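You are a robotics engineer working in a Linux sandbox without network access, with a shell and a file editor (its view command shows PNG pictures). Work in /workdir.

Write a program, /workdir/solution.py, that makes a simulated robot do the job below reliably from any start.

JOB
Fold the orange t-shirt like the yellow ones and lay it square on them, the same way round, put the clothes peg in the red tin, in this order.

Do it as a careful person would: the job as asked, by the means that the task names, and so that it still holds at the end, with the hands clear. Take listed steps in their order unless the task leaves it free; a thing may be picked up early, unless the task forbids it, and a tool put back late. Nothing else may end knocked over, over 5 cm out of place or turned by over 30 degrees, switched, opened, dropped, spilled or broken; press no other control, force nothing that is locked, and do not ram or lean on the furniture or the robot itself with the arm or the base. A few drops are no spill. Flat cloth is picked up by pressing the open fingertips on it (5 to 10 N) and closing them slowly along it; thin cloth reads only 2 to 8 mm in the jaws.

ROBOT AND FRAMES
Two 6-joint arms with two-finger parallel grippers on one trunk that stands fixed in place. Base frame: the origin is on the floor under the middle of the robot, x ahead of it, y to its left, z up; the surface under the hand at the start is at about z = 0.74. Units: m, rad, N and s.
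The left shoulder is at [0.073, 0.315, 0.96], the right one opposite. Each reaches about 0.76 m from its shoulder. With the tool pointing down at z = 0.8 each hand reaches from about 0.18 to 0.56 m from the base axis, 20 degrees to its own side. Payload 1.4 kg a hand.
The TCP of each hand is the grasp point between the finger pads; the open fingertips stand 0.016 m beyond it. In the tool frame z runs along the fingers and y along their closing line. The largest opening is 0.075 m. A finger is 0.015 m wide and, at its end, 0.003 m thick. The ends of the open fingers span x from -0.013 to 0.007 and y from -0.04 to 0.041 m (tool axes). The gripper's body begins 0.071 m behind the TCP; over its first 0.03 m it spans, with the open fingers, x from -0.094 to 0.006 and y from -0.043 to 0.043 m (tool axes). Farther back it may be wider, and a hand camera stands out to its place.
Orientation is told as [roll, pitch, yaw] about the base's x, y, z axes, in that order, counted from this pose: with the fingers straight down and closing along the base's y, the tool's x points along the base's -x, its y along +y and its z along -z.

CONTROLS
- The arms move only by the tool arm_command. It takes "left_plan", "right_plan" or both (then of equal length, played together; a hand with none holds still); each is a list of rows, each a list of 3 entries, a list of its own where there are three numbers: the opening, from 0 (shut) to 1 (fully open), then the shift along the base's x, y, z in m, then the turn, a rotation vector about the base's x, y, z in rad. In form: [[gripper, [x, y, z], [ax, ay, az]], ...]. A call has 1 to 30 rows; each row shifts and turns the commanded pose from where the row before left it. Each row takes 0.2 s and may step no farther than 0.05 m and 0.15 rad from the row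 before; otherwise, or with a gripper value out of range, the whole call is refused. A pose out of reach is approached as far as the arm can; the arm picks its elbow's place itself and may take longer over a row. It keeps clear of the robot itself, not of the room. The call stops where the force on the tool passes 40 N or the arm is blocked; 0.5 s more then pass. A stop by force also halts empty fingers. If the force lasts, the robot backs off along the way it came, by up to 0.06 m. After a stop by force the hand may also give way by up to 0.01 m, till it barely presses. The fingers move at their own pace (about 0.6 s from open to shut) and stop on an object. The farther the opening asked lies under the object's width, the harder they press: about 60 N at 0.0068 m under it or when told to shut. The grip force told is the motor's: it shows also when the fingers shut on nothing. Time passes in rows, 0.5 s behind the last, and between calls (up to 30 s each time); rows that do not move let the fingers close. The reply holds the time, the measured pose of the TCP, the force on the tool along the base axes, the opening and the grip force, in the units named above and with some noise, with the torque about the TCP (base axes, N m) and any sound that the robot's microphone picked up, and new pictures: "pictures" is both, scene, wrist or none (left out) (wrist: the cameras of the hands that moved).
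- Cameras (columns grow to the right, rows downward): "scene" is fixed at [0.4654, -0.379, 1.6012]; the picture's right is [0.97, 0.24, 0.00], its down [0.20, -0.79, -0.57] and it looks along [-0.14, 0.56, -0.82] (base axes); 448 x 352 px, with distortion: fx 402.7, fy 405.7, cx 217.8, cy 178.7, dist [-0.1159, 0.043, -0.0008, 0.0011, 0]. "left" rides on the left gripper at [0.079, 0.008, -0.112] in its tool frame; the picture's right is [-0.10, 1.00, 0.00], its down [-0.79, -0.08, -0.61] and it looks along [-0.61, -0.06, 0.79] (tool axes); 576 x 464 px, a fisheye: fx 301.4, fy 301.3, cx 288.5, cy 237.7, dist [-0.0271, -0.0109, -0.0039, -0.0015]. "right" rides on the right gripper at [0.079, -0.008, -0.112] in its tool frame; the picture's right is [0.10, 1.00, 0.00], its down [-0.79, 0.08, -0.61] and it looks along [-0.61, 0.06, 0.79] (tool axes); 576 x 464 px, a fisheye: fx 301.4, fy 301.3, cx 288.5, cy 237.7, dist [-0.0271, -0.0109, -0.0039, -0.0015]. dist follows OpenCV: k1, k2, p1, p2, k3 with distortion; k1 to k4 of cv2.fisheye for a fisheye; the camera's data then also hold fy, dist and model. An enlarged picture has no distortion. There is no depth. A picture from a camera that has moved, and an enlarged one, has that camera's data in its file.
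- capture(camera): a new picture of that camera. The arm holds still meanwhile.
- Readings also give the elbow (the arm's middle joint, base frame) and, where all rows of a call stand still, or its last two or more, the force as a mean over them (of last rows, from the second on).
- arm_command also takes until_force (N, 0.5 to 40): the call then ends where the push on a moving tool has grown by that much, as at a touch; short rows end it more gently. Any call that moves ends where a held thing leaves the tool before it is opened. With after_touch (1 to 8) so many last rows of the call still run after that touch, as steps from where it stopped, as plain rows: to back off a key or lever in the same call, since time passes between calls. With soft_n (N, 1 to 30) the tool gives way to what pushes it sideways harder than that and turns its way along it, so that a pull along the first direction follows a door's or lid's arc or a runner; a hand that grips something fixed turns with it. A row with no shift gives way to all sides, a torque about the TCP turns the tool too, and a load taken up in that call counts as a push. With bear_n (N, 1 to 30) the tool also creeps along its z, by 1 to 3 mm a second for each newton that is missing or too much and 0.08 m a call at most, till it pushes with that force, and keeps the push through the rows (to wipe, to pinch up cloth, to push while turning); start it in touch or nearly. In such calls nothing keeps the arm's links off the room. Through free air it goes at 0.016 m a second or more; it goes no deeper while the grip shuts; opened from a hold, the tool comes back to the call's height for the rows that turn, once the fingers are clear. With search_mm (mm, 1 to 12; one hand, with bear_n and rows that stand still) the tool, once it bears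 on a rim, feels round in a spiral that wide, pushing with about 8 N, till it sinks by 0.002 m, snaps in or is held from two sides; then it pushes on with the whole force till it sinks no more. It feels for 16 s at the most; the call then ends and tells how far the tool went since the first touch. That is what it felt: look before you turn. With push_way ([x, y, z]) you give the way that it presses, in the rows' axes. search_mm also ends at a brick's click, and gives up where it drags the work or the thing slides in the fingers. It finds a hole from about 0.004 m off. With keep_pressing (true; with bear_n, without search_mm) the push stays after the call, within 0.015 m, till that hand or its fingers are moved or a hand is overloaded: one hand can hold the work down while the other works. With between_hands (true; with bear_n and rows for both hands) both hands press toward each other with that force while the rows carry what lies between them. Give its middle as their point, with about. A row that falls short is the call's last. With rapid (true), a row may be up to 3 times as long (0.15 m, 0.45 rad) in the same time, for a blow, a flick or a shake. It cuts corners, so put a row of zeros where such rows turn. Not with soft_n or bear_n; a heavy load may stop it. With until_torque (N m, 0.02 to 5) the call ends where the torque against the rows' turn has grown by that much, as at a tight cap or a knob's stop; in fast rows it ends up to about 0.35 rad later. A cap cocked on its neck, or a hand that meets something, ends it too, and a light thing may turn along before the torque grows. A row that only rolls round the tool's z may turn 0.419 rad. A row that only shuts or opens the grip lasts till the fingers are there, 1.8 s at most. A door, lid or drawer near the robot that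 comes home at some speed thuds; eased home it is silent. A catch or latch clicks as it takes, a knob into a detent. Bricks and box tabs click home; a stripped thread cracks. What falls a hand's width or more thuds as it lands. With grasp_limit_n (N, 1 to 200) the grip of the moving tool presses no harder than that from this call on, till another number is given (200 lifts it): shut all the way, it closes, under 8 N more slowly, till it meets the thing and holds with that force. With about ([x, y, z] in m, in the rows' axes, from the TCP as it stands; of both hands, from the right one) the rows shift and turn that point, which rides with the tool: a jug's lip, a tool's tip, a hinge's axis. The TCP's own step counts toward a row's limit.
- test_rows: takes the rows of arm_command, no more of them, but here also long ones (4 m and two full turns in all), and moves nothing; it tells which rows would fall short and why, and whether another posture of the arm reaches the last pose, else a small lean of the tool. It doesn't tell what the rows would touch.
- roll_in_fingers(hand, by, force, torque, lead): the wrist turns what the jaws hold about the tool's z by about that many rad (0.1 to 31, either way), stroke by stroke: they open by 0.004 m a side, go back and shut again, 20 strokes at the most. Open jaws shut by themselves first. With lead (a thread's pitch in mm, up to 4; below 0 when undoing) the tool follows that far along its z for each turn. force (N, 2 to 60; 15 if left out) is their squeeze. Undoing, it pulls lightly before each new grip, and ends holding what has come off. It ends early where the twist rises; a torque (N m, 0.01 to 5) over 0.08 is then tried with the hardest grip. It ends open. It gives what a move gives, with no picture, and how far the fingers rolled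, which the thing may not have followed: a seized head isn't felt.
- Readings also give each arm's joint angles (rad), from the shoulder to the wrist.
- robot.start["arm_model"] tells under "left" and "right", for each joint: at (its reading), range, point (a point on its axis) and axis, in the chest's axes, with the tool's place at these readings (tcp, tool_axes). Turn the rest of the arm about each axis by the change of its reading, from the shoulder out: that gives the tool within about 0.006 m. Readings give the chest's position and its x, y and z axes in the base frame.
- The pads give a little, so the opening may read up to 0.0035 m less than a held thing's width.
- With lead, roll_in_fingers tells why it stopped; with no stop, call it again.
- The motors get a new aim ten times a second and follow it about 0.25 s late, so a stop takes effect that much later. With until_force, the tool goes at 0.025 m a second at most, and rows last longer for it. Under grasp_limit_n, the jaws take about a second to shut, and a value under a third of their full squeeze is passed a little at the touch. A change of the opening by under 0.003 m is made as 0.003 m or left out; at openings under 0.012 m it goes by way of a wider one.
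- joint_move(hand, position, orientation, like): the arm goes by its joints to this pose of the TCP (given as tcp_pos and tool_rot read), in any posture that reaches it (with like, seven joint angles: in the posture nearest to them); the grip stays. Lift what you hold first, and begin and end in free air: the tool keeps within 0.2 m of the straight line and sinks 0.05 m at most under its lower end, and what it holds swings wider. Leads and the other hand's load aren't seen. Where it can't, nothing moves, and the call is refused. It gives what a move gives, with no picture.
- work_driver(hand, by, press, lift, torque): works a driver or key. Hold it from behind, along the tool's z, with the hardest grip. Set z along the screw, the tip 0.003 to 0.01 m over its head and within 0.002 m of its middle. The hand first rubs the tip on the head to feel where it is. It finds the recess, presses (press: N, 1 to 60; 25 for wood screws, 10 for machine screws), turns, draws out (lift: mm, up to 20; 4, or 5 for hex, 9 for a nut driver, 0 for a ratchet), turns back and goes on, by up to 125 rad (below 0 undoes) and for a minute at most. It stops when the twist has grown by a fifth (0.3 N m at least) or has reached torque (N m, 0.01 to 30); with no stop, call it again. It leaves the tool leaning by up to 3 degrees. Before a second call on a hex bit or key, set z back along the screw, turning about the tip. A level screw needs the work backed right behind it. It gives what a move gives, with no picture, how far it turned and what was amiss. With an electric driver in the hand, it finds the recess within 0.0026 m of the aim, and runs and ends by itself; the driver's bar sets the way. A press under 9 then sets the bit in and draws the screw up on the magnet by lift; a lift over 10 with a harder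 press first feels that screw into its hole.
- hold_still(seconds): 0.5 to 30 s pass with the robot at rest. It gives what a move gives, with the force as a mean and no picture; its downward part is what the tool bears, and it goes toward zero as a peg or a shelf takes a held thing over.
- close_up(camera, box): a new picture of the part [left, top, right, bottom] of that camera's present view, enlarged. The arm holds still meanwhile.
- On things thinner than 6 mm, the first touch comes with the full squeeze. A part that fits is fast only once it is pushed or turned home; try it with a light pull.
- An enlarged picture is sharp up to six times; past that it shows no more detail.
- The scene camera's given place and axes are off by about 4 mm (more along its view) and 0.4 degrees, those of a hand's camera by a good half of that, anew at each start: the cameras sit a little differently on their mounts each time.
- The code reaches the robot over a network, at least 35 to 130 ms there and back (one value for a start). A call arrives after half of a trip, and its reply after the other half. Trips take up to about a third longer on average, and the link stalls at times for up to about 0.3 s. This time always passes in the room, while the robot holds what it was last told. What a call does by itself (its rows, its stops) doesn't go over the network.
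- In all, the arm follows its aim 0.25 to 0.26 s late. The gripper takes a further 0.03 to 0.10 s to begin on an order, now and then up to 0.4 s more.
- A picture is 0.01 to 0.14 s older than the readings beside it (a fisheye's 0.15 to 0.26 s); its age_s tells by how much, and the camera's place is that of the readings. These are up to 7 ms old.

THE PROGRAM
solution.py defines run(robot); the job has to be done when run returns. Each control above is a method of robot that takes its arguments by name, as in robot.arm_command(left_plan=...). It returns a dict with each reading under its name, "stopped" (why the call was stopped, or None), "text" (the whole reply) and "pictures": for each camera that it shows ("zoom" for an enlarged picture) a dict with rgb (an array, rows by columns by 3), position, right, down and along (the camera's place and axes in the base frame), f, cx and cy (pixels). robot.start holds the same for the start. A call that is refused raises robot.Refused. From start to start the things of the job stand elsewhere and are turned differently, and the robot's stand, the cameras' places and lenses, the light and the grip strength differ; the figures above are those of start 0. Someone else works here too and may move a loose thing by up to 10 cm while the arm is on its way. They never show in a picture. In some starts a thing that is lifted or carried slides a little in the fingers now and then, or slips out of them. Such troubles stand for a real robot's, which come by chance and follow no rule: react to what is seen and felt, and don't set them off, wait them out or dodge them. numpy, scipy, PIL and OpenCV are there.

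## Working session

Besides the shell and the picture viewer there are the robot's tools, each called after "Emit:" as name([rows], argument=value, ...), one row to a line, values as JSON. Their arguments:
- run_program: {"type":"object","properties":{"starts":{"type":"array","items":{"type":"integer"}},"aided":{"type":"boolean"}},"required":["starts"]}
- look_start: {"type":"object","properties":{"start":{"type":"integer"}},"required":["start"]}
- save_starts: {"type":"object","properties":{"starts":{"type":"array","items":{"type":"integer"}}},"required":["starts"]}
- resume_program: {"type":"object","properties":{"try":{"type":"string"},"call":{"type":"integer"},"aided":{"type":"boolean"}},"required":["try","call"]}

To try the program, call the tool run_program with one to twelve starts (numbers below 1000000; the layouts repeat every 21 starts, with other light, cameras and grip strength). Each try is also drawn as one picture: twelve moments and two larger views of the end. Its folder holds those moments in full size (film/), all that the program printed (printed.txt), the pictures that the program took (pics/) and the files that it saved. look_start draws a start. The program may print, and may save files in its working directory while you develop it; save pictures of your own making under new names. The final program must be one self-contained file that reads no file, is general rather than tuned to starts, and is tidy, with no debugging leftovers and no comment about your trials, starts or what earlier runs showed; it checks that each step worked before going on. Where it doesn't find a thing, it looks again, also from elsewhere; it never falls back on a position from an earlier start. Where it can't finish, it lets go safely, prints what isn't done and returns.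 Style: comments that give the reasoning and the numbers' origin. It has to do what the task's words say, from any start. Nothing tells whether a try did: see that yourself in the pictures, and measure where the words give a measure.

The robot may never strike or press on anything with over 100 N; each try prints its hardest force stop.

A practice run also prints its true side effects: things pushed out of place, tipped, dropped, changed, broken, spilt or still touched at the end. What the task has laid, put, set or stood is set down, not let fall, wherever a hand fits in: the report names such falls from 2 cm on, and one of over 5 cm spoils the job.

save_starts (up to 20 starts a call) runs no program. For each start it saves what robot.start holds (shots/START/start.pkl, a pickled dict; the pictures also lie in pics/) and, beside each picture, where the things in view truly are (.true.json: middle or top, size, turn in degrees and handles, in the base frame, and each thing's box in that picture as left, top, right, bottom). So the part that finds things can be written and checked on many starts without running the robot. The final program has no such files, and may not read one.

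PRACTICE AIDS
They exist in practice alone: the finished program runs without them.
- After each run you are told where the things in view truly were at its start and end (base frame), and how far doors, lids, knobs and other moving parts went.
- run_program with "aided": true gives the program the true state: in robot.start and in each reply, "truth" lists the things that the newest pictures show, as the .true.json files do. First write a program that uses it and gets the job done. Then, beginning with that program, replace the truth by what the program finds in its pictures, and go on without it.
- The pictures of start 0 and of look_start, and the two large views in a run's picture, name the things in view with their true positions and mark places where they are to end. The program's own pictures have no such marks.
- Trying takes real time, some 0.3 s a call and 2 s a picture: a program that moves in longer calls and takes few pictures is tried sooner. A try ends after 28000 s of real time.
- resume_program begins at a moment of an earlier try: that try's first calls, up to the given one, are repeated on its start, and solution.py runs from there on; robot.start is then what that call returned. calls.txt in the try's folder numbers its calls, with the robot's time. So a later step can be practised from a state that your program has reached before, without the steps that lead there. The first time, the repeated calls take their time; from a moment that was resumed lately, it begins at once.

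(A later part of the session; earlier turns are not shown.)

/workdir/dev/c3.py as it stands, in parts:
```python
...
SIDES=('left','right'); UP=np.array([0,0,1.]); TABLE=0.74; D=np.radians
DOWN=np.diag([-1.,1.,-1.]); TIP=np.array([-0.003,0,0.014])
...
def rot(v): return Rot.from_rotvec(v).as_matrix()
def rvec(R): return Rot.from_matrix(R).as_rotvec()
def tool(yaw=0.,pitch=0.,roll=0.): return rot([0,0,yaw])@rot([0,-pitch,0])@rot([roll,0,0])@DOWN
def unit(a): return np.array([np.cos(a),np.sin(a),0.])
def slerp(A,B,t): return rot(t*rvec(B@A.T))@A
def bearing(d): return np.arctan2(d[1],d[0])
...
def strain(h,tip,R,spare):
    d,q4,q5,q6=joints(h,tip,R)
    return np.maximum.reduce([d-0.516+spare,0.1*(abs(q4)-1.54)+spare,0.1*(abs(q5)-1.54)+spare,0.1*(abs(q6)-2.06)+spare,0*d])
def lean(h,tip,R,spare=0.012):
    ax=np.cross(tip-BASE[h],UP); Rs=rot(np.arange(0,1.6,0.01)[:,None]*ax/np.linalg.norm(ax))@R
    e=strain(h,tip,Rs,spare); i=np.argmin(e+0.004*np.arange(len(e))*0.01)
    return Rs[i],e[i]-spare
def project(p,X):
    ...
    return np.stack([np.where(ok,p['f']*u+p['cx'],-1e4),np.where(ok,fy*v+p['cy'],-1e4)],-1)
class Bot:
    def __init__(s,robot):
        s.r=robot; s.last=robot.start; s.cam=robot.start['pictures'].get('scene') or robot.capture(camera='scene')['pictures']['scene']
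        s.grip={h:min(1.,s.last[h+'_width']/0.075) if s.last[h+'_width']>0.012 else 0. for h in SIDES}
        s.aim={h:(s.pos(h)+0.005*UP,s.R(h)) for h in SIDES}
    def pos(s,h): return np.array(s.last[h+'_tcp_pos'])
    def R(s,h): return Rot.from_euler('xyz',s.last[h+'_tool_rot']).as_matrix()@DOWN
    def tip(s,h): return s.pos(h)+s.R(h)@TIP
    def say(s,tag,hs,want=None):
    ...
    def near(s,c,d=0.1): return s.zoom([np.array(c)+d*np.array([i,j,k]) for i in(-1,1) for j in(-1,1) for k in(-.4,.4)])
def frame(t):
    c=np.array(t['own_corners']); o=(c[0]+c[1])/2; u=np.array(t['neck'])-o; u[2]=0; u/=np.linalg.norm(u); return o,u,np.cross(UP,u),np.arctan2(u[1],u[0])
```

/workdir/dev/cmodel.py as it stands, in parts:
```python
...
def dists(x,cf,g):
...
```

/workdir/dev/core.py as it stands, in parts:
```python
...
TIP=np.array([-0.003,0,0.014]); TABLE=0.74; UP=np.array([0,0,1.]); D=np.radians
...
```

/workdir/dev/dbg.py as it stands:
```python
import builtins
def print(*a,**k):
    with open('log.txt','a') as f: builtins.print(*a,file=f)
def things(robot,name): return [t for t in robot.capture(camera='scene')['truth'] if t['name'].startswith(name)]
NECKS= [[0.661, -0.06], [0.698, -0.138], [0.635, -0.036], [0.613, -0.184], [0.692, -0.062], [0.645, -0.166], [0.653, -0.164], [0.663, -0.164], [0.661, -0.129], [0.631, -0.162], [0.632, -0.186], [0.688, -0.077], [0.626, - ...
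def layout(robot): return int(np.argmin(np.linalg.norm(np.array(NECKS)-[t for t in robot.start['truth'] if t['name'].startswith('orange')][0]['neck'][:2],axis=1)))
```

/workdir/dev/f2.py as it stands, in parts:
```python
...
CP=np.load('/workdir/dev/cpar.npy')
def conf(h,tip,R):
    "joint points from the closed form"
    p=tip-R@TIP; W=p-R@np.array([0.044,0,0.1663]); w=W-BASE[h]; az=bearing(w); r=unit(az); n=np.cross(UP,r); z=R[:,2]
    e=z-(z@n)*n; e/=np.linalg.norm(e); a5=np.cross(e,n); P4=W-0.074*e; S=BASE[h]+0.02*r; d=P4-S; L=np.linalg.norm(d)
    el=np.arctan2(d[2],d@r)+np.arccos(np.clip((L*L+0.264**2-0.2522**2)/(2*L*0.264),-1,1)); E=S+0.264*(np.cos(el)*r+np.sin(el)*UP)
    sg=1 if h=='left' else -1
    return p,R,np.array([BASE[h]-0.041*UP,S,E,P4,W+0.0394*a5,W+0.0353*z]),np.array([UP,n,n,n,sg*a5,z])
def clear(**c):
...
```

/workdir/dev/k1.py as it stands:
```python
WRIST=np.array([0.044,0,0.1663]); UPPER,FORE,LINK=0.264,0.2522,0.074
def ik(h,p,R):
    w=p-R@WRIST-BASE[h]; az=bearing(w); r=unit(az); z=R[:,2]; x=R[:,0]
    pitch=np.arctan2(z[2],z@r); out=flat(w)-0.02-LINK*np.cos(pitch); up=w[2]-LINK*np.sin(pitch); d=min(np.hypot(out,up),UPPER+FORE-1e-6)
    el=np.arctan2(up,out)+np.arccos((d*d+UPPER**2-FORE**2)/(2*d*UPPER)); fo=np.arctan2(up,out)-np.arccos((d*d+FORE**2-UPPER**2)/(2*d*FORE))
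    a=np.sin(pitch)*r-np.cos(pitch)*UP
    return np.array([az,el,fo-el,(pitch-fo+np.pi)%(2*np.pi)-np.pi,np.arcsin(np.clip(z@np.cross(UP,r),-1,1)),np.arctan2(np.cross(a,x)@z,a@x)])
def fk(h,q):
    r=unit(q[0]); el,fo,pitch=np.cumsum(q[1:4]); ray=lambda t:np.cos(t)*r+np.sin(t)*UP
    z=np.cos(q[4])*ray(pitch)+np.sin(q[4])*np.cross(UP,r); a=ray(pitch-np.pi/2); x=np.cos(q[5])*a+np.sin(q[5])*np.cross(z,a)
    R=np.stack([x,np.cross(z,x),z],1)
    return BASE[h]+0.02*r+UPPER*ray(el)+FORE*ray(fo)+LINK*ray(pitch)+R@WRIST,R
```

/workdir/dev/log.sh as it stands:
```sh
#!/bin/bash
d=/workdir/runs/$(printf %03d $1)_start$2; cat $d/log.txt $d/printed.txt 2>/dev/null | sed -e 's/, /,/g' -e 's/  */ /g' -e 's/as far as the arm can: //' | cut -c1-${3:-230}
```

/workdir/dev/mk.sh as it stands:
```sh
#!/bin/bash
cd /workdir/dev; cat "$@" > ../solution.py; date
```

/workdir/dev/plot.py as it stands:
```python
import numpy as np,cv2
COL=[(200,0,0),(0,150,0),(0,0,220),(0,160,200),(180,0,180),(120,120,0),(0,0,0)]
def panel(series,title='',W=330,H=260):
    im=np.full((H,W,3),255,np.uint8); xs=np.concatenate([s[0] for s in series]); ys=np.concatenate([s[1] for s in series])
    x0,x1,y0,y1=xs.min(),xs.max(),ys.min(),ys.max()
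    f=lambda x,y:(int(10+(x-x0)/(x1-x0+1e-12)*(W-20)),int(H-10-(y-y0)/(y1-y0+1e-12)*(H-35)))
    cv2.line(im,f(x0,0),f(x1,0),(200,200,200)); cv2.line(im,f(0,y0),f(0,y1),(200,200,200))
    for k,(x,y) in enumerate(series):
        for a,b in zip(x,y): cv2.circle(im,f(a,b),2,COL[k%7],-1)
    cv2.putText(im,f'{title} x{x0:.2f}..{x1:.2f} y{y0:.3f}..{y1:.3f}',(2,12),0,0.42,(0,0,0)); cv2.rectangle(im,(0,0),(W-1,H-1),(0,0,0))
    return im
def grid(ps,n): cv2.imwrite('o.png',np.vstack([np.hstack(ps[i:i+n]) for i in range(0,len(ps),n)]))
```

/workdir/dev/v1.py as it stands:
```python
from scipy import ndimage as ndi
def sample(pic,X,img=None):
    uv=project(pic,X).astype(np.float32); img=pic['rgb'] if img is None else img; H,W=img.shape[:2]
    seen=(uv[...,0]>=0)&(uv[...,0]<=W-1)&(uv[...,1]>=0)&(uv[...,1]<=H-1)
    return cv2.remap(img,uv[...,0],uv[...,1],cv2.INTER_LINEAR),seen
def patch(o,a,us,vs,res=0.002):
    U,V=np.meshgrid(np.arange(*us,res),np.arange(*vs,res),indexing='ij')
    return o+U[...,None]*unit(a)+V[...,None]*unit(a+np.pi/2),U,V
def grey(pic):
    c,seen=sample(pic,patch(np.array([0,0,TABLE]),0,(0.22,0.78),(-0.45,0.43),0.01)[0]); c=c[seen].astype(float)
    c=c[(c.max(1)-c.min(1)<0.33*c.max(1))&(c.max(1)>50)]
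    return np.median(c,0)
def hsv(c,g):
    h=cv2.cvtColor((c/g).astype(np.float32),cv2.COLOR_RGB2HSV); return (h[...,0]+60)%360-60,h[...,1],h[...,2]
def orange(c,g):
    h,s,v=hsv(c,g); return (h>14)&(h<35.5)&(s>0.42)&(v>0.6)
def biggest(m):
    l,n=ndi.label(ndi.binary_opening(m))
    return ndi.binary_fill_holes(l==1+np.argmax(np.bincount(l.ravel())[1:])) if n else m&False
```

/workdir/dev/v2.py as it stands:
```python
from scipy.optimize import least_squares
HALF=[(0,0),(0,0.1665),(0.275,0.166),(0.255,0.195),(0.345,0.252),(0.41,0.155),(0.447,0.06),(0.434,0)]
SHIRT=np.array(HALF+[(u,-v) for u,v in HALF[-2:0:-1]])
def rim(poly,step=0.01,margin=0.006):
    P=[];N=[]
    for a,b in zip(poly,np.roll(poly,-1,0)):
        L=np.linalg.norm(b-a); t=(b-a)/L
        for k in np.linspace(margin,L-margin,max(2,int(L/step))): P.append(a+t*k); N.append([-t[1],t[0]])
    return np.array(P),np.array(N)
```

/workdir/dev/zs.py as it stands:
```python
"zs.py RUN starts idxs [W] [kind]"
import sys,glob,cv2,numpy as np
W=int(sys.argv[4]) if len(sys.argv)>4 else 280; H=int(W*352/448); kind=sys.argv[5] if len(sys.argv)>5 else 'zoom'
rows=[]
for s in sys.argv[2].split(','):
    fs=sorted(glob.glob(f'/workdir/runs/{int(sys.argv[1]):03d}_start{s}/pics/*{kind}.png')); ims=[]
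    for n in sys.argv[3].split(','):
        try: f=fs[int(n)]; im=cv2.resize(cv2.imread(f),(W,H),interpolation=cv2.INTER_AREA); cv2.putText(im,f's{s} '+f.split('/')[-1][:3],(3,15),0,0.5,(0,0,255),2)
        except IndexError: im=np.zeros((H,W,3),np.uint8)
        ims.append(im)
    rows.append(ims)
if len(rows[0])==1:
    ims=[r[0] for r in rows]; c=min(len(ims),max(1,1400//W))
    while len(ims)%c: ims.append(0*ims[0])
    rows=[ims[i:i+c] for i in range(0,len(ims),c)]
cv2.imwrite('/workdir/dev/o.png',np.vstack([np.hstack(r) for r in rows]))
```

View /workdir/dev/o.png

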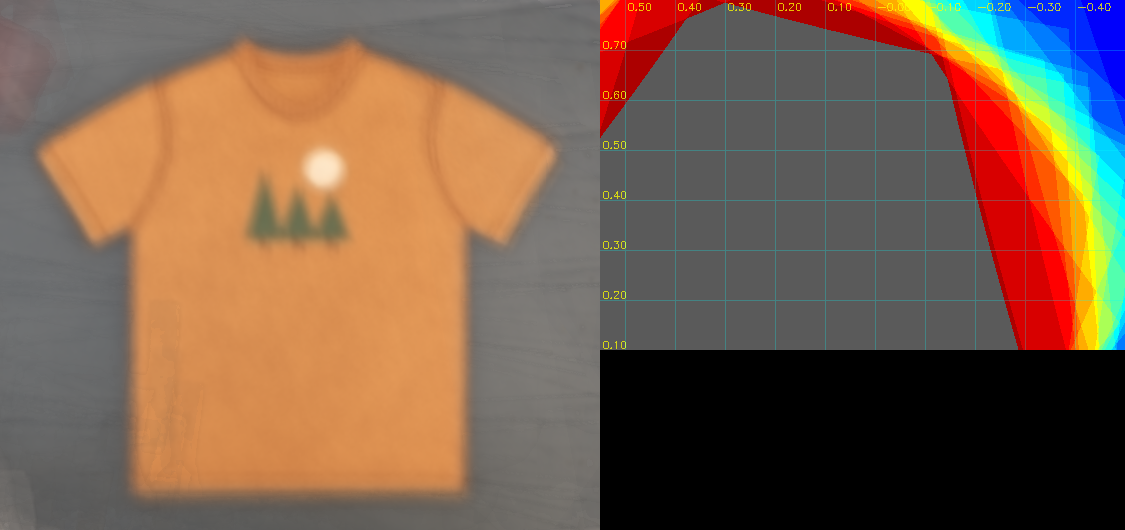

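```bash
cd /workdir/dev; cat >> an17.py <<'E'
print('----')
from scipy.optimize import least_squares
def band(c,q): return np.array([c[0],c[1]+c[2]*np.cos(q[1]),c[3],c[4],c[5],c[6]])
def res(c):
    out=[]
    for r,dm in zip(rows,DM):
        if (abs(dm[:4])>0.015).all():
            p,Rr=fk(r[1],r[5]+band(c,r[5])*np.tanh(dm/0.004)+[0,c[7],c[8],0,0,0]); p2,R2=fk(r[1],r[3]); out.append(np.r_[p-p2,0.15*rvec(Rr@R2.T)])
    return np.array(out)
c0=np.array([0.007,0.019,0.015,0.018,0.027,0.025,0.02,0,0]); print(res(c0).mean(0),res(c0).std(0))
c=least_squares(lambda c:res(c).ravel(),c0).x; print(c,res(c).std(0))
E
python3 an17.py | sed -n '/----/,$p'; cat cmodel.py | head -60
```

```text
----
[-0.0012  0.0001 -0.0029  0.      0.0012  0.0001] [0.0026 0.002  0.0032 0.0013 0.0018 0.0013]
[0.0061 0.016  0.0163 0.0168 0.0255 0.0227 0.0227 0.0044 0.0042] [0.0025 0.0019 0.0028 0.0013 0.0018 0.0013]
import numpy as np,pickle,os
# capsules in the tool frame: a(3), b(3), r, mirrored?, n
C0=[([-0.003,0.003,0.012],[0.0,0.035,-0.07],0.012,1,5),([-0.005,0.003,0.012],[-0.06,0.03,-0.07],0.012,1,5),
    ([-0.003,0.038,-0.08],[-0.085,0.038,-0.08],0.018,1,4),([-0.085,0.0,-0.085],[-0.005,0.0,-0.085],0.018,0,3),
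    ([-0.044,0,-0.11],[-0.044,0,-0.166],0.04,0,3),([0.079,0,-0.12],[0.075,0,-0.125],0.025,0,2),([0.07,0,-0.125],[-0.01,0,-0.15],0.015,0,4)]
X0=np.r_[np.concatenate([np.r_[a,b,r] for a,b,r,_,_ in C0]),[0.045,0.03,0.045,0.04,0.045,0.05,0.0,0.0,0.0,0.02]]
def spheres(x,h,p,R,P,A,g):
    loc=[];rad=[];op=[]
    for i,(_,_,_,mir,n) in enumerate(C0):
        a,b,r=x[7*i:7*i+3],x[7*i+3:7*i+6],x[7*i+6]; pts=a+(b-a)*np.linspace(0,1,n)[:,None]
        for s in ((1,-1) if mir else (1,)):
            loc.append(pts*[1,s,1]); rad+=[r]*n; op+=[s*mir*(0.0375 if i<2 else x[-1])]*n
    loc=np.concatenate(loc)[None]+g[:,None,None]*np.array(op)[None,:,None]*[0,1,0]
    S=[p[:,None]+np.einsum('nij,nsj->nsi',R,loc)]
    wr,wo,j4r,far,uar,basr,m,fo,uo,_=x[-10:]
    W=p+R@np.array([-0.044,0,-0.166]); sg=1 if h=='left' else -1
    def seg(a,b,n,r): S.append(a[:,None]+(b-a)[:,None]*np.linspace(0,1,n)[None,:,None]); rad.extend([r]*n)
    seg(W,P[:,4]+A[:,4]*wo*sg,3,wr); seg((P[:,3]+P[:,4])/2,P[:,3],2,j4r); nh=len(rad)
    def off(a,b,o): d=np.cross(b-a,A[:,2]); return o*d/np.linalg.norm(d,axis=1)[:,None]
    o=off(P[:,2],P[:,3],fo); seg(P[:,3]+o,P[:,2]+o,8,far); o=off(P[:,1],P[:,2],uo); seg(P[:,2]+o,P[:,1]+o,8,uar)
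    B=P[:,0]*[1,1,0]; seg(B+[0,0,0.87],B+[0,0,0.96],3,basr)
    return np.concatenate(S,1),np.array(rad),nh
def boxd(a,lo,hi):
    e=np.maximum(np.array(lo)-a,a-np.array(hi)); return np.linalg.norm(np.maximum(e,0),axis=-1)+np.minimum(e.max(-1),0)
def dists(x,cf,g):
    out={};S={}
    for h in cf:
        a,r,n=S[h]=spheres(x,h,*cf[h],g)
        dp=(boxd(a[:,:n],[-0.1,-0.436,0.794],[0.164,0.436,0.858])-r[:n]).min(1)
        ds=(np.linalg.norm(a[:,:n-2,None]-a[:,None,-5:],axis=3)-r[:n-2,None]-r[None,-5:]).min((1,2))
        out[h]=np.minimum(dp,ds)
    if len(cf)==2:
        a,r,_=S['left']; b=S['right'][0]
        d2=(a*a).sum(2)[:,:,None]+(b*b).sum(2)[:,None]-2*a@b.transpose(0,2,1)
        out['arms']=(np.sqrt(np.maximum(d2,0))-r[:,None]-r[None]).min((1,2))-x[-4]
    return out,S
if __name__=='__main__':
    from scipy.optimize import least_squares
    data=pickle.load(open('cdata.pkl','rb'))
    cf={h:[np.array([d[3][h][i] for d in data]) for i in range(4)] for h in('left','right')}
    g=np.array([d[1] for d in data]); lab=np.array([d[2] for d in data]); isl=np.array([d[4]=='left' for d in data])
    def res(x):
        o,_=dists(x,cf,g); db=np.where(isl,o['left'],o['right']); da=o['arms']
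        return np.r_[np.where(lab==0,np.minimum(0,np.minimum(da,db)),np.where(lab==1,db,da)),0.15*(x-X0)]
    x=X0
    for fs in (0.02,0.004):
        s=least_squares(res,x,loss='soft_l1',f_scale=fs,max_nfev=30,x_scale=0.01); x=s.x
    print(x[:-10].reshape(-1,7).round(3),x[-10:].round(3)); np.save('cpar.npy',x)
    r=s.fun[:len(data)]
    for k in 'ABCD':
        rr=np.array([a for a,d in zip(r,data) if d[0]==k and (d[2] or a)]); print(k,len(rr),np.percentile(rr*1000,[0,5,25,50,75,95,100]).round(1))
```

```bash
cd /workdir/dev; cat > o10.py <<'E'
from f2 import *
import itertools
for al in (-100,-110):
  a=D(al); u=unit(a); v=np.cross(UP,u); O=np.array([0.22,-0.29,TABLE])-0.41*u
  print('alpha',al,O.round(3))
  for near in SIDES:
    far='left' if near=='right' else 'right'
    for name,(uu,z) in dict(start=(0.03,0.0),top=(0.03,0.2),end=(0.24,0.02)).items():
        P={near:O+uu*u+0.033*v+z*UP,far:O+uu*u+0.147*v+z*UP}; res=[]
        for yl,yr,pl,pr in itertools.product((-70,-50,-30,-10),(-10,10,30,50),(10,25,40),(10,25,40)):
            o=clear(left=(P['left'],tool(D(yl),D(pl))),right=(P['right'],tool(D(yr),D(pr))))
            if o['tl']<=pl+2 and o['tr']<=pr+2: res.append((min(o['a'],o['l'],o['r']),yl,pl,yr,pr))
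        res.sort(reverse=True); print(' near',near,name,[r for r in res if r[1]>=-30 and r[3]<=10][:2],[r for r in res if max(r[2],r[4])<=25][:3],res[:1])
E
python3 o10.py
```

```text
alpha -100 [0.291 0.114 0.74 ]
 near left start [(15, -30, 40, -10, 10), (15, -30, 25, -10, 10)] [(16, -70, 25, 10, 10), (15, -30, 25, -10, 10), (13, -30, 25, 50, 10)] [(24, -70, 40, -10, 10)]
 near left top [(12, -10, 40, -10, 25), (3, -30, 40, -10, 25)] [(1, -30, 25, 50, 25), (0, -10, 25, 50, 25), (-1, -50, 25, 50, 25)] [(23, -10, 40, 50, 40)]
 near left end [(3, -10, 10, 10, 10), (0, -10, 10, -10, 10)] [(16, -70, 25, 10, 10), (11, -70, 25, -10, 10), (10, -50, 25, 10, 10)] [(24, -70, 40, -10, 10)]
 near right start [(4, -10, 25, -10, 25), (4, -10, 10, 10, 25)] [(16, -30, 10, 50, 25), (13, -30, 10, 30, 25), (9, -10, 10, 30, 25)] [(26, -10, 10, 50, 40)]
 near right top [(16, -30, 10, 10, 25), (14, -10, 10, 10, 40)] [(16, -30, 10, 10, 25), (11, -10, 10, 10, 25), (10, -30, 10, 30, 25)] [(36, -70, 25, -10, 40)]
 near right end [(-20, -30, 25, 10, 10), (-20, -30, 25, -10, 10)] [(-2, -70, 25, 50, 10), (-4, -70, 25, 50, 25), (-4, -70, 25, 10, 10)] [(9, -10, 25, 50, 40)]
alpha -110 [0.36  0.095 0.74 ]
 near left start [(22, -10, 25, 10, 10), (17, -30, 25, 10, 10)] [(24, -10, 25, 30, 10), (22, -10, 25, 10, 10), (18, -10, 25, 50, 10)] [(35, -10, 40, 50, 25)]
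 near left top [(7, -10, 40, -10, 25), (5, -10, 40, 10, 25)] [(6, -30, 25, 50, 25), (4, -70, 25, 50, 25), (3, -10, 25, 50, 25)] [(35, -10, 40, 50, 25)]
 near left end [(12, -30, 25, 10, 10), (5, -30, 25, -10, 10)] [(14, -70, 25, 10, 10), (12, -30, 25, 50, 10), (12, -30, 25, 30, 10)] [(23, -70, 40, -10, 10)]
 near right start [(32, -30, 10, 10, 40), (22, -30, 10, -10, 40)] [(17, -30, 10, 30, 25), (14, -50, 10, 30, 25), (13, -70, 25, -10, 25)] [(32, -30, 10, 10, 40)]
 near right top [(16, -30, 25, -10, 40), (8, -30, 25, 10, 40)] [(3, -10, 25, 30, 25), (1, -10, 25, 50, 25), (1, -70, 25, 10, 25)] [(22, -70, 40, -10, 40)]
 near right end [(-5, -30, 25, -10, 25), (-11, -30, 25, 10, 25)] [(-5, -30, 25, -10, 25), (-5, -50, 25, -10, 25), (-5, -70, 25, -10, 25)] [(8, -50, 40, 50, 40)]
```

```bash
cd /workdir/dev; cat > o10.py <<'E'
from f2 import *
import itertools
for al in (-100,-106):
  a=D(al); u=unit(a); v=np.cross(UP,u); O=np.array([0.22,-0.29,TABLE])-0.41*u
  print('alpha',al,O.round(3))
  res=[]
  for yl,yr,pl,pr in itertools.product((-45,-30,-10),(-10,10,30),(15,25,35),(5,15)):
    cs=[]
    for name,(uu,z) in dict(start=(0.03,0.0),mid=(0.03,0.1),top=(0.03,0.19),over=(0.15,0.15),end=(0.25,0.02)).items():
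        o=clear(left=(O+uu*u+0.02*v+z*UP,tool(D(yl),D(pl))),right=(O+uu*u+0.16*v+z*UP,tool(D(yr),D(pr))))
        cs.append((o['a'],min(o['l'],o['r']),o['tl'],o['tr']))
    res.append((min(min(c[:2]) for c in cs),yl,pl,yr,pr,cs))
  res.sort(reverse=True)
  for r in res[:7]: print(r)
E
python3 o10.py
```

```text
alpha -100 [0.291 0.114 0.74 ]
(-2, -45, 15, 10, 15, [(13, 37, 15, 15), (13, 81, 15, 15), (0, 128, 15, 21), (13, 92, 15, 15), (13, -2, 15, 15)])
(-2, -45, 15, 10, 5, [(16, 37, 15, 8), (16, 81, 15, 12), (4, 128, 15, 19), (11, 92, 15, 4), (11, -2, 15, 4)])
(-2, -45, 15, -10, 15, [(16, 37, 15, 15), (16, 81, 15, 15), (1, 128, 15, 20), (16, 92, 15, 15), (16, -2, 15, 15)])
(-2, -45, 15, -10, 5, [(14, 37, 15, 7), (17, 81, 15, 10), (13, 128, 15, 17), (13, 92, 15, 4), (13, -2, 15, 4)])
(-3, -45, 15, 30, 15, [(7, 37, 15, 15), (7, 81, 15, 15), (-3, 128, 15, 21), (7, 92, 15, 15), (7, -2, 15, 15)])
(-3, -45, 15, 30, 5, [(12, 37, 15, 9), (10, 81, 15, 13), (-3, 128, 15, 20), (16, 92, 15, 4), (16, -2, 15, 4)])
(-8, -10, 15, 30, 15, [(14, 7, 15, 15), (14, 74, 15, 15), (5, 143, 15, 21), (14, 109, 15, 15), (14, -8, 15, 15)])
alpha -106 [0.333 0.104 0.74 ]
(7, -45, 15, -10, 5, [(11, 75, 15, 9), (8, 105, 15, 13), (7, 159, 15, 20), (12, 117, 15, 4), (12, 14, 15, 4)])
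(4, -45, 25, 30, 15, [(10, 65, 24, 15), (9, 82, 24, 15), (6, 149, 24, 22), (10, 105, 24, 15), (10, 4, 24, 15)])
(4, -45, 25, 30, 5, [(15, 65, 24, 11), (12, 82, 24, 15), (9, 149, 24, 22), (13, 105, 24, 4), (13, 4, 24, 4)])
(4, -45, 25, -10, 15, [(24, 65, 24, 15), (21, 82, 24, 17), (12, 149, 24, 22), (24, 105, 24, 15), (24, 4, 24, 15)])
(4, -45, 25, -10, 5, [(22, 65, 24, 9), (23, 82, 24, 13), (12, 149, 24, 20), (22, 105, 24, 4), (22, 4, 24, 4)])
(2, -45, 25, 10, 5, [(10, 65, 24, 10), (5, 82, 24, 14), (2, 149, 24, 22), (24, 105, 24, 4), (24, 4, 24, 4)])
(1, -45, 15, 10, 5, [(14, 75, 15, 10), (4, 105, 15, 14), (1, 159, 15, 22), (19, 117, 15, 4), (19, 14, 15, 4)])
```

```bash
cd /workdir/dev; cat > o10.py <<'E'
from f2 import *
import itertools
def batch(L,Rr):
    cf={}; ok=1
    for h,c in (('left',L),('right',Rr)):
        cs=[conf(h,*x) for x in c]; cf[h]=[np.array([k[i] for k in cs]) for i in range(4)]; ok=ok*np.array([strain(h,*x,0.012)<=0 for x in c])
    o,_=cmodel.dists(CP,cf,np.zeros(len(L))); return np.where(ok,np.minimum.reduce(list(o.values())),-1)
for al in (-103,):
  a=D(al); u=unit(a); v=np.cross(UP,u); O=np.array([0.225,-0.29,TABLE])-0.41*u
  for wl,wr in ((0.02,0.16),(0.16,0.02)):
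    C=list(itertools.product((-100,-80,-60,-40,-20),(-20,0,20,40,60,80),(0,15,30,45),(0,15,30,45))); cs=[]
    for name,(uu,z) in dict(start=(0.03,0.0),mid=(0.03,0.1),top=(0.03,0.19),over=(0.15,0.15),end=(0.25,0.02)).items():
        Pl,Pr=O+uu*u+wl*v+z*UP,O+uu*u+wr*v+z*UP
        cs.append(batch([(Pl,tool(D(c[0]),D(c[2]))) for c in C],[(Pr,tool(D(c[1]),D(c[3]))) for c in C]))
    cs=np.array(cs).T; print(al,'left at',wl)
    for i in np.argsort(-cs.min(1))[:6]: print(C[i],(cs[i]*1000).round())
    print('best each',(cs.max(0)*1000).round(),[C[i] for i in cs.argmax(0)])
E
python3 o10.py
```

```text
-103 left at 0.02
(-80, 0, 45, 30) [29. 29. 29. 29. 29.]
(-80, 40, 45, 30) [26. 26. 26. 26. 26.]
(-60, 40, 45, 30) [37. 37. 37. 37. 23.]
(-60, 80, 45, 30) [24. 24. 24. 24. 23.]
(-60, 60, 45, 45) [23. 23. 23. 23. 23.]
(-60, 60, 45, 30) [34. 34. 34. 34. 23.]
best each [42. 37. 46. 49. 36.] [(-40, 40, 45, 15), (-60, 40, 45, 30), (-20, 60, 45, 45), (-20, 60, 45, 15), (-100, 20, 15, 0)]
-103 left at 0.16
(-100, 80, 45, 45) [21. 21. 21. 21. 21.]
(-80, 60, 30, 30) [17. 17. 17. 17. 17.]
(-80, 60, 45, 30) [15. 15. 15. 15. 15.]
(-100, 60, 45, 30) [14. 14. 14. 14. 14.]
(-100, 80, 45, 30) [17. 17. 17. 17. 13.]
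(-80, 80, 30, 45) [12. 12. 12. 12. 12.]
best each [33. 38. 52. 49. 21.] [(-60, 40, 0, 45), (-80, -20, 45, 30), (-80, -20, 45, 45), (-100, -20, 45, 45), (-100, 80, 45, 45)]
```

```bash
cd /workdir/dev; cat an15.py; cat e10.py | head -30; ls ../runs/014_start1/pics | grep png | tr '\n' ' '; python3 zs.py 14 1,4 1,2,3,4 400 left
```

```text
import pickle
exec(open('c3.py').read()+open('v1.py').read()+open('v2.py').read())
from base import truth
def moved(pic,x,c):
    Q=rot(x[:3]); p=dict(pic); p['position']=c+Q@(pic['position']-c)+x[3:]
    for k in('right','down','along'): p[k]=Q@pic[k]
    return p
def fit(pic,o,u,v,c):
    P,N=rim(SHIRT); X=o+P[:,:1]*u+P[:,1:]*v; Nn=N[:,:1]*u+N[:,1:]*v
    rgb=cv2.GaussianBlur(pic['rgb'].astype(np.float32),(0,0),0.8); w=(rgb[...,0]-rgb[...,2])/(rgb[...,0]+rgb[...,2]+10); br=rgb.mean(2)
    x=np.zeros(6)
    for reach in (30,15,8,5):
        p=moved(pic,x,c); uv=project(p,X); t=project(p,X+0.001*np.cross(UP,Nn))-uv; n=np.c_[-t[:,1],t[:,0]]; n*=np.sign(((project(p,X+0.001*Nn)-uv)*n).sum(1))[:,None]; n/=np.linalg.norm(n,axis=1)[:,None]+1e-9
        s=np.arange(-reach-3,reach+4); Q=(uv[:,None]+s[None,:,None]*n[:,None]).astype(np.float32)
        W=cv2.remap(w,Q[...,0],Q[...,1],1); B=cv2.remap(br,Q[...,0],Q[...,1],1)
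        g=W[:,:-6]-W[:,6:]; g[(W[:,:-6]<0.2)|(W[:,6:]>0.1)|(B[:,6:]<55)]=0; i=g.argmax(1); ok=g.max(1)>0.2
        g2=W[:,2:-4]-W[:,4:-2]; i=np.array([max(0,a-3)+np.argmax(r[max(0,a-3):a+4]) for a,r in zip(i,g2)])
        E=uv+(s[3:-3][i])[:,None]*n
        r=least_squares(lambda x:np.r_[((project(moved(pic,x,c),X[ok])-E[ok])*n[ok]).sum(1),x[:3]*10,x[3:]*50],x,loss='cauchy',f_scale=reach/5,x_scale=[1,1,1,.1,.1,.1]); x=r.x
    return x,ok.sum(),np.median(abs(r.fun[:-6]))
for s in (11,13,1,4,8,6):
    st,rec=pickle.load(open(f'/workdir/runs/014_start{s}/rec.pkl','rb')); out=[]
    for r in rec:
        h=r['h']; L=r['L'][0]; t=[t for t in L['truth'] if t['name'].startswith('orange')][0]; o,u,v,a=frame(t)
        R=Rot.from_euler('xyz',L[h+'_tool_rot']).as_matrix()@DOWN; tip=np.array(L[h+'_tcp_pos'])+R@TIP
        x,n,e=fit(L['pictures'][h],o,u,v,tip); T=rot(x[:3])@R
        out.append(f"{h[0]} ro{np.degrees(np.arcsin(R[2,1])):.0f}>{np.degrees(np.arcsin(T[2,1])):.0f} p{np.degrees(x[:3]@R[:,1]):.0f} d{(x[3:]*1000).round().astype(int).tolist()} e{e:.1f} {'+' if r['L'][2][h+'_width'] else '-'}".replace(' ','',0).replace(', ',','))
    print(s,' | '.join(out))
import pickle
def run(robot):
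    b=Bot(robot); lay=layout(robot); rng=np.random.default_rng(lay)
    o,u,v,a=frame([t for t in robot.start['truth'] if t['name'].startswith('orange')][0])
    rec=[]
    spots=[('left',0.06,0.11),('left',0.17,0.11),('left',0.07,0.01),('left',0.28,0.10),('right',0.09,-0.11),('right',0.21,-0.1),('right',0.33,-0.11),('right',0.31,0.0)]
    b.move('clear',speed=0.24,left=(np.array([0.3,0.25,0.95]),tool(0)),right=PARK['right'])
    for i,(h,uu,vv) in enumerate(spots):
        if i==4: park(b,['left'])
        P=o+uu*u+vv*v; P[0]=max(P[0],0.25); op=[0.4,0.6][(i+lay)%2]; roll=D([-6,0,6,0][(i//2+lay//2)%4]); n=7
        R=stand(h,P,a-0.3*(h=='left')); R=R@rot([roll,0,0]); b.grip[h]=op
        b.move('above',speed=0.22,**{h:[(P+0.06*UP,R)]})
        b.move('near',speed=0.1,**{h:(P+0.02*UP,R)})
        press=dict(bear_n=n,push_way=[0,0,-1]); b.jaws({h:[op]*7},**press,pictures='wrist'); L0=b.last
        b.jaws({h:list(np.linspace(op,0,int(op*14)+3)[1:])+[0,0]},creep=-0.0002,**press); L1=b.last
        if i==0: print(L1['text'])
        b.send({h:[[0,[0,0,0.01],[0,0,0]]]*5}); b.say('up',[h]); L2=b.last
        rec.append(dict(h=h,P=P,op=op,roll=roll,L=[{k:v for k,v in L.items()} for L in (L0,L1,L2)]))
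        b.jaws({h:[op]}); b.move('off',**{h:(b.tip(h)+0.05*UP,b.R(h))})
    pickle.dump((robot.start,rec),open('rec.pkl','wb'))
000_left.png 000_right.png 000_scene.png 005_left.png 014_left.png 023_left.png 032_left.png 042_right.png 052_right.png 061_right.png 070_right.png 
```

View /workdir/dev/o.png

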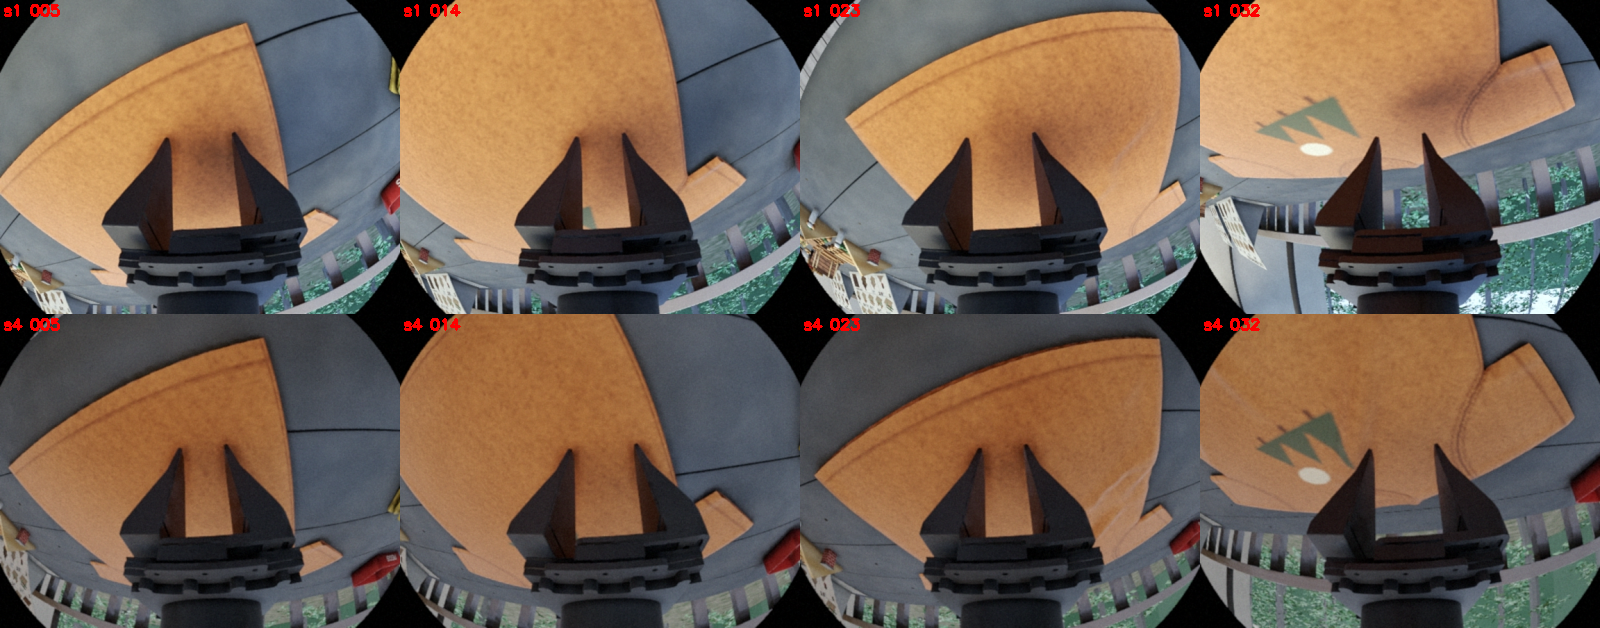

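```bash
cd /workdir/dev; python3 zs.py 13 4 7,8,9,10,11 400; ./log.sh 13 4 150 | tail -32
```

```text
105.8 slide l [0.395,-0.044,0.748] r=[0.03,-0.03,-1.13] Fz=5.0 w=0.0747 g=0.1 err=[8,0,-21] 
109.2 park l [0.29,0.367,0.916] r=[0.0,0.06,-0.02] Fz=-2.0 w=0.0747 g=0.2 err=[-10,7,-34] 
outline [0.415,-0.027,0.74] 22 [0.232,0.23] fill 0.884
113.1 go l [0.429,0.101,0.799] r=[-0.34,-0.03,0.36] Fz=1.7 w=0.0527 g=0.1 err=[-2,4,21] 
113.1 go r [0.504,-0.11,0.792] r=[0.32,-0.06,0.39] Fz=0.1 w=0.0527 g=0.1 err=[-8,-5,13] 
114.4 near l [0.431,0.095,0.754] r=[-0.34,0.0,0.38] Fz=1.4 w=0.0527 g=0.1 err=[-2,3,-5] 
114.4 near r [0.509,-0.103,0.755] r=[0.35,-0.06,0.39] Fz=0.1 w=0.0527 g=0.1 err=[-1,-3,-4] 
115.2 near+ l [0.432,0.092,0.755] r=[-0.35,0.0,0.38] Fz=0.3 w=0.0527 g=0.0 err=[0,0,-4] 
116.7 jaws l [0.434,0.091,0.753] r=[-0.36,-0.0,0.38] Fz=6.1 w=0.053 g=0.6 
116.7 jaws r [0.512,-0.102,0.752] r=[0.35,-0.07,0.39] Fz=3.7 w=0.0527 g=0.0 
118.3 in l [0.444,0.073,0.754] r=[-0.36,-0.0,0.39] Fz=5.0 w=0.053 g=0.9 
118.3 in r [0.511,-0.099,0.752] r=[0.33,-0.07,0.37] Fz=9.5 w=0.053 g=0.5 
120.8 jaws l [0.445,0.068,0.745] r=[-0.36,-0.0,0.38] Fz=6.1 w=0.0 g=38.2 
120.8 jaws r [0.511,-0.078,0.744] r=[0.35,-0.1,0.39] Fz=3.9 w=0.0 g=38.7 
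w 0.08283015467121595
124.5 lift l [0.355,0.022,0.948] r=[-0.37,-0.36,0.36] Fz=-1.5 w=0.0 g=37.5 err=[1,-13,-26] 
124.5 lift r [0.408,-0.114,0.947] r=[0.35,-0.35,0.39] Fz=1.2 w=0.0 g=38.9 err=[-7,5,-28] 
127.7 carry l [0.254,0.4,1.029] r=[-0.17,-0.43,0.09] Fz=-1.7 w=0.0 g=38.0 err=[3,11,10] 
127.7 carry r [0.252,0.214,1.02] r=[0.8,-0.41,0.06] Fz=-1.0 w=0.0 g=38.6 err=[-5,-9,1] 
128.5 carry+ l [0.252,0.391,1.028] r=[-0.18,-0.42,0.02] Fz=0.4 w=0.0 g=37.6 err=[1,3,9] 
133.3 lay l [0.387,0.382,0.807] r=[-0.08,0.02,0.0] Fz=1.0 w=0.0 g=37.8 err=[-11,-12,0] 
133.3 lay r [0.408,0.237,0.819] r=[0.81,-0.06,0.0] Fz=-0.2 w=0.0 g=38.6 err=[4,9,12] 
134.3 lay+ l [0.397,0.395,0.808] r=[-0.0,-0.0,0.04] Fz=0.8 w=0.0 g=38.3 err=[-1,1,1] 
134.3 lay+ r [0.406,0.23,0.811] r=[0.81,0.01,0.02] Fz=1.3 w=0.0 g=38.7 err=[2,1,4] 
135.6 jaws l [0.398,0.396,0.807] r=[0.0,0.0,0.04] Fz=0.7 w=0.03 g=0.0 
135.6 jaws r [0.405,0.23,0.812] r=[0.81,0.02,0.03] Fz=1.4 w=0.03 g=0.0 
137.2 off l [0.406,0.413,0.854] r=[0.0,0.01,0.06] Fz=-1.4 w=0.03 g=0.1 err=[8,-2,-23] 
137.2 off r [0.407,0.174,0.846] r=[0.79,0.04,0.02] Fz=-0.5 w=0.03 g=0.0 err=[1,5,-26] 
140.4 up l [0.275,0.453,0.997] r=[0.01,0.0,0.0] Fz=-1.2 w=0.03 g=0.0 err=[5,3,7] 
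140.4 up r [0.287,-0.299,0.944] r=[0.03,-0.02,0.28] Fz=0.5 w=0.03 g=0.0 err=[7,1,14] 
N [0.224,0.305,0.782] 0.03490658503988659
[{'name': 'orange t-shirt','centre': [0.42,-0.03,0.751],'corners': [[0.523,0.062,0.752],[0.28,0.028,0.757],[0.359,-0.139,0.756],[0.559,-0.069,0.75]],'
```

View /workdir/dev/o.png

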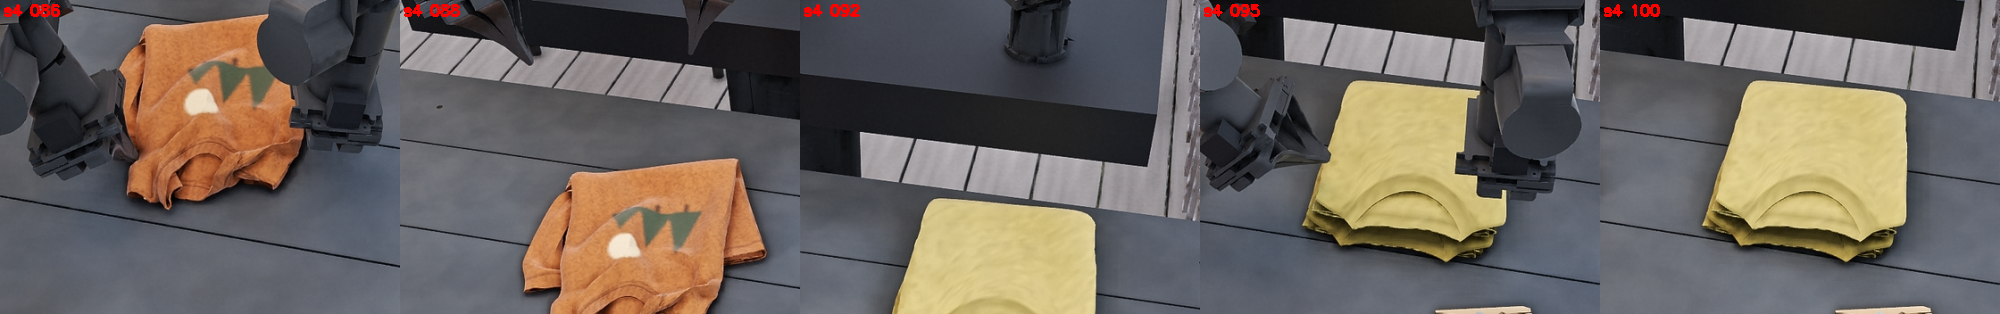

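```bash
cd /workdir/dev; python3 - <<'E'
s=open('c3.py').read()
head=s[:s.index('class Bot')]
k=open('k1.py').read()
body='''
def band(q): return np.array([0.006,0.016+0.016*np.cos(q[1]),0.017,0.0255,0.023,0.023])
SAG=np.array([0,0.004,0.004,0,0,0])
def order(h,q,slip): return fk(h,q+SAG+band(q)*slip)
PRESS=dict(push_way=[0,0,-1])
class Bot:
    def __init__(s,robot):
        s.r=robot; s.last=robot.start; s.cam=robot.start['pictures'].get('scene') or robot.capture(camera='scene')['pictures']['scene']
        s.grip={h:min(1.,s.last[h+'_width']/0.075) if s.last[h+'_width']>0.012 else 0. for h in SIDES}
        s.slip={h:np.zeros(6) for h in SIDES}; s.aim={h:order(h,s.q(h),0) for h in SIDES}; s.sure={h:False for h in SIDES}; s.quiet=False
    def pos(s,h): return np.array(s.last[h+'_tcp_pos'])
    def R(s,h): return Rot.from_euler('xyz',s.last[h+'_tool_rot']).as_matrix()@DOWN
    def tip(s,h): return s.pos(h)+s.R(h)@TIP
    def q(s,h): return ik(h,s.pos(h),s.R(h))
    def say(s,tag,hs,want=None):
        L=s.last; mm=lambda x:(x*1000).round().astype(int).tolist()
        for h in hs:
            e='' if want is None else f"e={mm(s.tip(h)-want[h][0])} {np.degrees(rvec(s.R(h)@want[h][1].T)).round().astype(int).tolist()}"
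            print(f"{L['time']:5.1f} {tag} {h[0]} {mm(s.tip(h))} r={np.degrees(L[h+'_tool_rot']).round().astype(int).tolist()} Fz={L[h+'_wrist_force'][2]} w={L[h+'_width']*1000:.1f}",e,L['stopped'] or '',*[f'!! {k[-20:]}: {v}' for k,v in L.items() if k.startswith(h+' ') and 'joints allow' not in k or 'sound' in k])
    def send(s,rows,slip=None,**kw):
        before={h:s.q(h) for h in rows}
        s.last=s.r.arm_command(**{h+'_plan':r for h,r in rows.items()},**kw)
        ok=not s.last['stopped'] and not any('out of reach' in k for k in s.last)
        for h in rows:
            s.grip[h]=rows[h][-1][0]; p,R=s.aim[h]; q=s.q(h)
            for _,d,t in rows[h]: p,R=p+d,rot(t)@R
            if 'bear_n' in kw:
                s.slip[h]=np.clip((ik(h,s.pos(h)-0.02*UP,s.R(h))-q)/0.006,-1,1); p,R=order(h,q,s.slip[h]); s.aim[h]=(p-0.005*UP,R); s.sure[h]=False
            elif not ok: s.slip[h]=np.zeros(6); s.aim[h]=(s.pos(h),s.R(h)); s.sure[h]=False
            elif slip:
                s.slip[h]=slip[h]; p2,R2=order(h,q,slip[h]); k=0.6 if s.sure[h] else 1.; s.aim[h]=(p+k*(p2-p),slerp(R,R2,k)); s.sure[h]=True
            else: s.aim[h]=(p,R)
        return ok
    def plan(s,way,speed,turn,spare):
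        hs=list(way); cur={h:(s.tip(h),s.R(h)) for h in hs}; q={h:s.q(h) for h in hs}; slip=dict(s.slip); aim=dict(s.aim); rows={h:[] for h in hs}; slips=[]
        for i in range(len(way[hs[0]])):
            end={h:(np.array(way[h][i][0],float),lean(h,np.array(way[h][i][0],float),way[h][i][1],spare)[0]) for h in hs}
            n=int(max(1,np.ceil(max(max(np.linalg.norm(end[h][0]-cur[h][0])/speed,np.linalg.norm(rvec(end[h][1]@cur[h][1].T))/turn) for h in hs)/0.2)))
            for j in range(1,n+1):
                d={}
                for h in hs:
                    t=cur[h][0]+(end[h][0]-cur[h][0])*j/n
                    R,e=lean(h,t,slerp(cur[h][1],end[h][1],j/n),spare)
                    if e>0: print('  unreachable',h,t.round(3),round(e,3))
                    q2=ik(h,t-R@TIP,R); slip[h]=np.clip(slip[h]+(q2-q[h])/0.006,-1,1); q[h]=q2
                    p,R=order(h,q2,slip[h]); d[h]=(p-aim[h][0],rvec(R@aim[h][1].T)); aim[h]=(p,R)
                m=int(np.ceil(max(max(np.linalg.norm(a)/0.049,np.linalg.norm(b)/0.148) for a,b in d.values())+1e-9))
                for h in hs: rows[h]+=[[s.grip[h],(d[h][0]/m).tolist(),(d[h][1]/m).tolist()]]*m
                slips+=[dict(slip)]*m
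            cur=end
        return rows,slips,end
    def move(s,tag='',speed=0.2,turn=0.65,tol=None,spare=0.014,kw={},**way):
        way={h:(w if isinstance(w,list) else [w]) for h,w in way.items()}
        rows,slips,end=s.plan(way,speed,turn,spare); ok=True
        for i in range(0,len(slips),30):
            ok=s.send({h:rows[h][i:i+30] for h in way},slips[i:i+30][-1] if i+30>=len(slips) else None,**kw)
            if not ok: break
        s.say(tag,way,end)
        for _ in range(2):
            if s.last['stopped']: break
            off={h:[end[h]] for h in way if not ok or tol and (np.linalg.norm(s.tip(h)-end[h][0])>tol or np.linalg.norm(rvec(s.R(h)@end[h][1].T))>6*tol)}
            if not off: break
            if not ok: spare+=0.01
            rows,slips,_=s.plan(off,min(speed,0.1),turn,spare)
            ok=s.send({h:r[:30] for h,r in rows.items()},slips[:30][-1],**kw); s.say(tag+'+',off,end)
        return ok
    def jaws(s,seq,creep=0.,**kw):
        n=max(len(v) for v in seq.values())
        ok=s.send({h:[[float(g),[0,0,creep],[0,0,0]] for g in list(v)+[v[-1]]*(n-len(v))] for h,v in seq.items()},**kw); s.say('jaws',seq); return ok
    def touch(s,hs,n):
        for _ in range(3):
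            z={h:s.tip(h)[2] for h in hs}
            s.jaws({h:[s.grip[h]]*4 for h in hs},bear_n=n,**PRESS)
            hs=[h for h in hs if s.last[h+'_wrist_force'][2]<0.55*n]
            if not hs: break
    def zoom(s,pts):
        p=s.cam; uv=project(p,np.array(pts,float)); H,W=p['rgb'].shape[:2]
        a=np.clip(uv.min(0),0,[W-20,H-20]); b=np.clip(uv.max(0),a+20,[W,H])
        return s.r.close_up(camera='scene',box=[int(a[0]),int(a[1]),int(b[0]),int(b[1])])['pictures']['zoom']
    def near(s,c,d=0.1): return s.zoom([np.array(c)+d*np.array([i,j,k]) for i in(-1,1) for j in(-1,1) for k in(-.2,.2)])
    def wrist(s,h): return s.r.capture(camera=h)['pictures'][h]
'''
open('c4.py','w').write(head+k+body+s[s.index('def frame'):])
E
cat > e12.py <<'E'
def run(robot):
    b=Bot(robot); lay=layout(robot); k=[1,3,4,6,8,11,13,17,19,2,9,10].index(lay)
    b.move('clear',speed=0.24,left=(np.array([0.3,0.25,0.95]),tool(0)),right=(np.array([0.22,-0.52,0.93]),tool(-0.9)))
    for i in range(3):
        t=things(robot,'orange')[0]; o,u,v,a=frame(t); c=np.array(t['own_corners']); c0=c.copy()
        p=D([45,55,62][(i+k)%3]); sp=[0.03,0.2][k//3%2]; n=[2,5][k//6]; op=0.6
        P=o+[0.2,0.13,0.2][i]*u+0.167*v; P[2]=TABLE; e=-v
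        R=rot(np.cross(e,UP)*p)@tool(bearing(e)+np.pi/2); low=(-np.cos(p)*e-np.sin(p)*UP)*(op*0.0375+0.003)+0.002*R[:,2]
        T=P-0.02*e-low; b.grip['left']=op
        b.move('above',left=[(T+0.06*UP,R)]); b.move('near',speed=0.1,tol=0.005,left=(T+0.012*UP,R))
        b.touch(['left'],max(n,4)); z=(b.tip('left')+low)[2]
        m=int(0.06/sp/0.2)
        b.send({'left':[[op,(e*0.07/max(m,2)).tolist(),[0,0,0]]]*max(m,2)},bear_n=n,**PRESS,pictures='wrist'); b.say('in',['left']); adv=(b.tip('left')+low-P)@e
        c=np.array(things(robot,'orange')[0]['own_corners'])
        b.jaws({'left':[0,0]}); b.move('up',left=(b.tip('left')+0.03*UP,R),kw=dict(pictures='wrist'))
        print(f'RES lean {np.degrees(p):.0f} sp {sp} n {n} z {z:.3f} adv {adv:.3f} moved',((c-c0)@e*1000).round().tolist(),'w',b.last['left_width'])
        b.jaws({'left':[op]}); b.move('off',left=[(b.tip('left')-0.06*e,R),(b.tip('left')-0.06*e+0.06*UP,R)])
E
./mk.sh c4.py dbg.py e12.py; cat fake.py | head -40
```

```text
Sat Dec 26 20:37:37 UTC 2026
from base import *
import core, cmodel
from core import *
CP=np.load('/workdir/dev/cpar.npy')
def mk(s):
    class R: start=load(s)
    return Bot2(R)
def conf(b,h,tip,R,lean=True):
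    k=b.kin[h]; q=np.array([0,0.5,1.4,1.2,1.57,0]); p0,R0=k.fk(q)
    for t in (0.33,0.66): q,e=k.ik(p0+(tip-p0)*t,slerp(R0,R,t),q)
    if lean: R,q,e=b.lean(h,tip,R,q)
    else: q,e=k.ik(tip-R@TIP,R,q); e=e if e>5e-4 else 0
    return k.fk(q,True),q,e
def clear(**c):
    o,S=cmodel.dists(CP,{h:[np.array(a)[None] for a in c[h]] for h in c},np.zeros(1)); return {k:round(float(v[0]),3) for k,v in o.items()}
def tilt(R): return round(float(np.degrees(np.arccos(-R[2,2]))))
```

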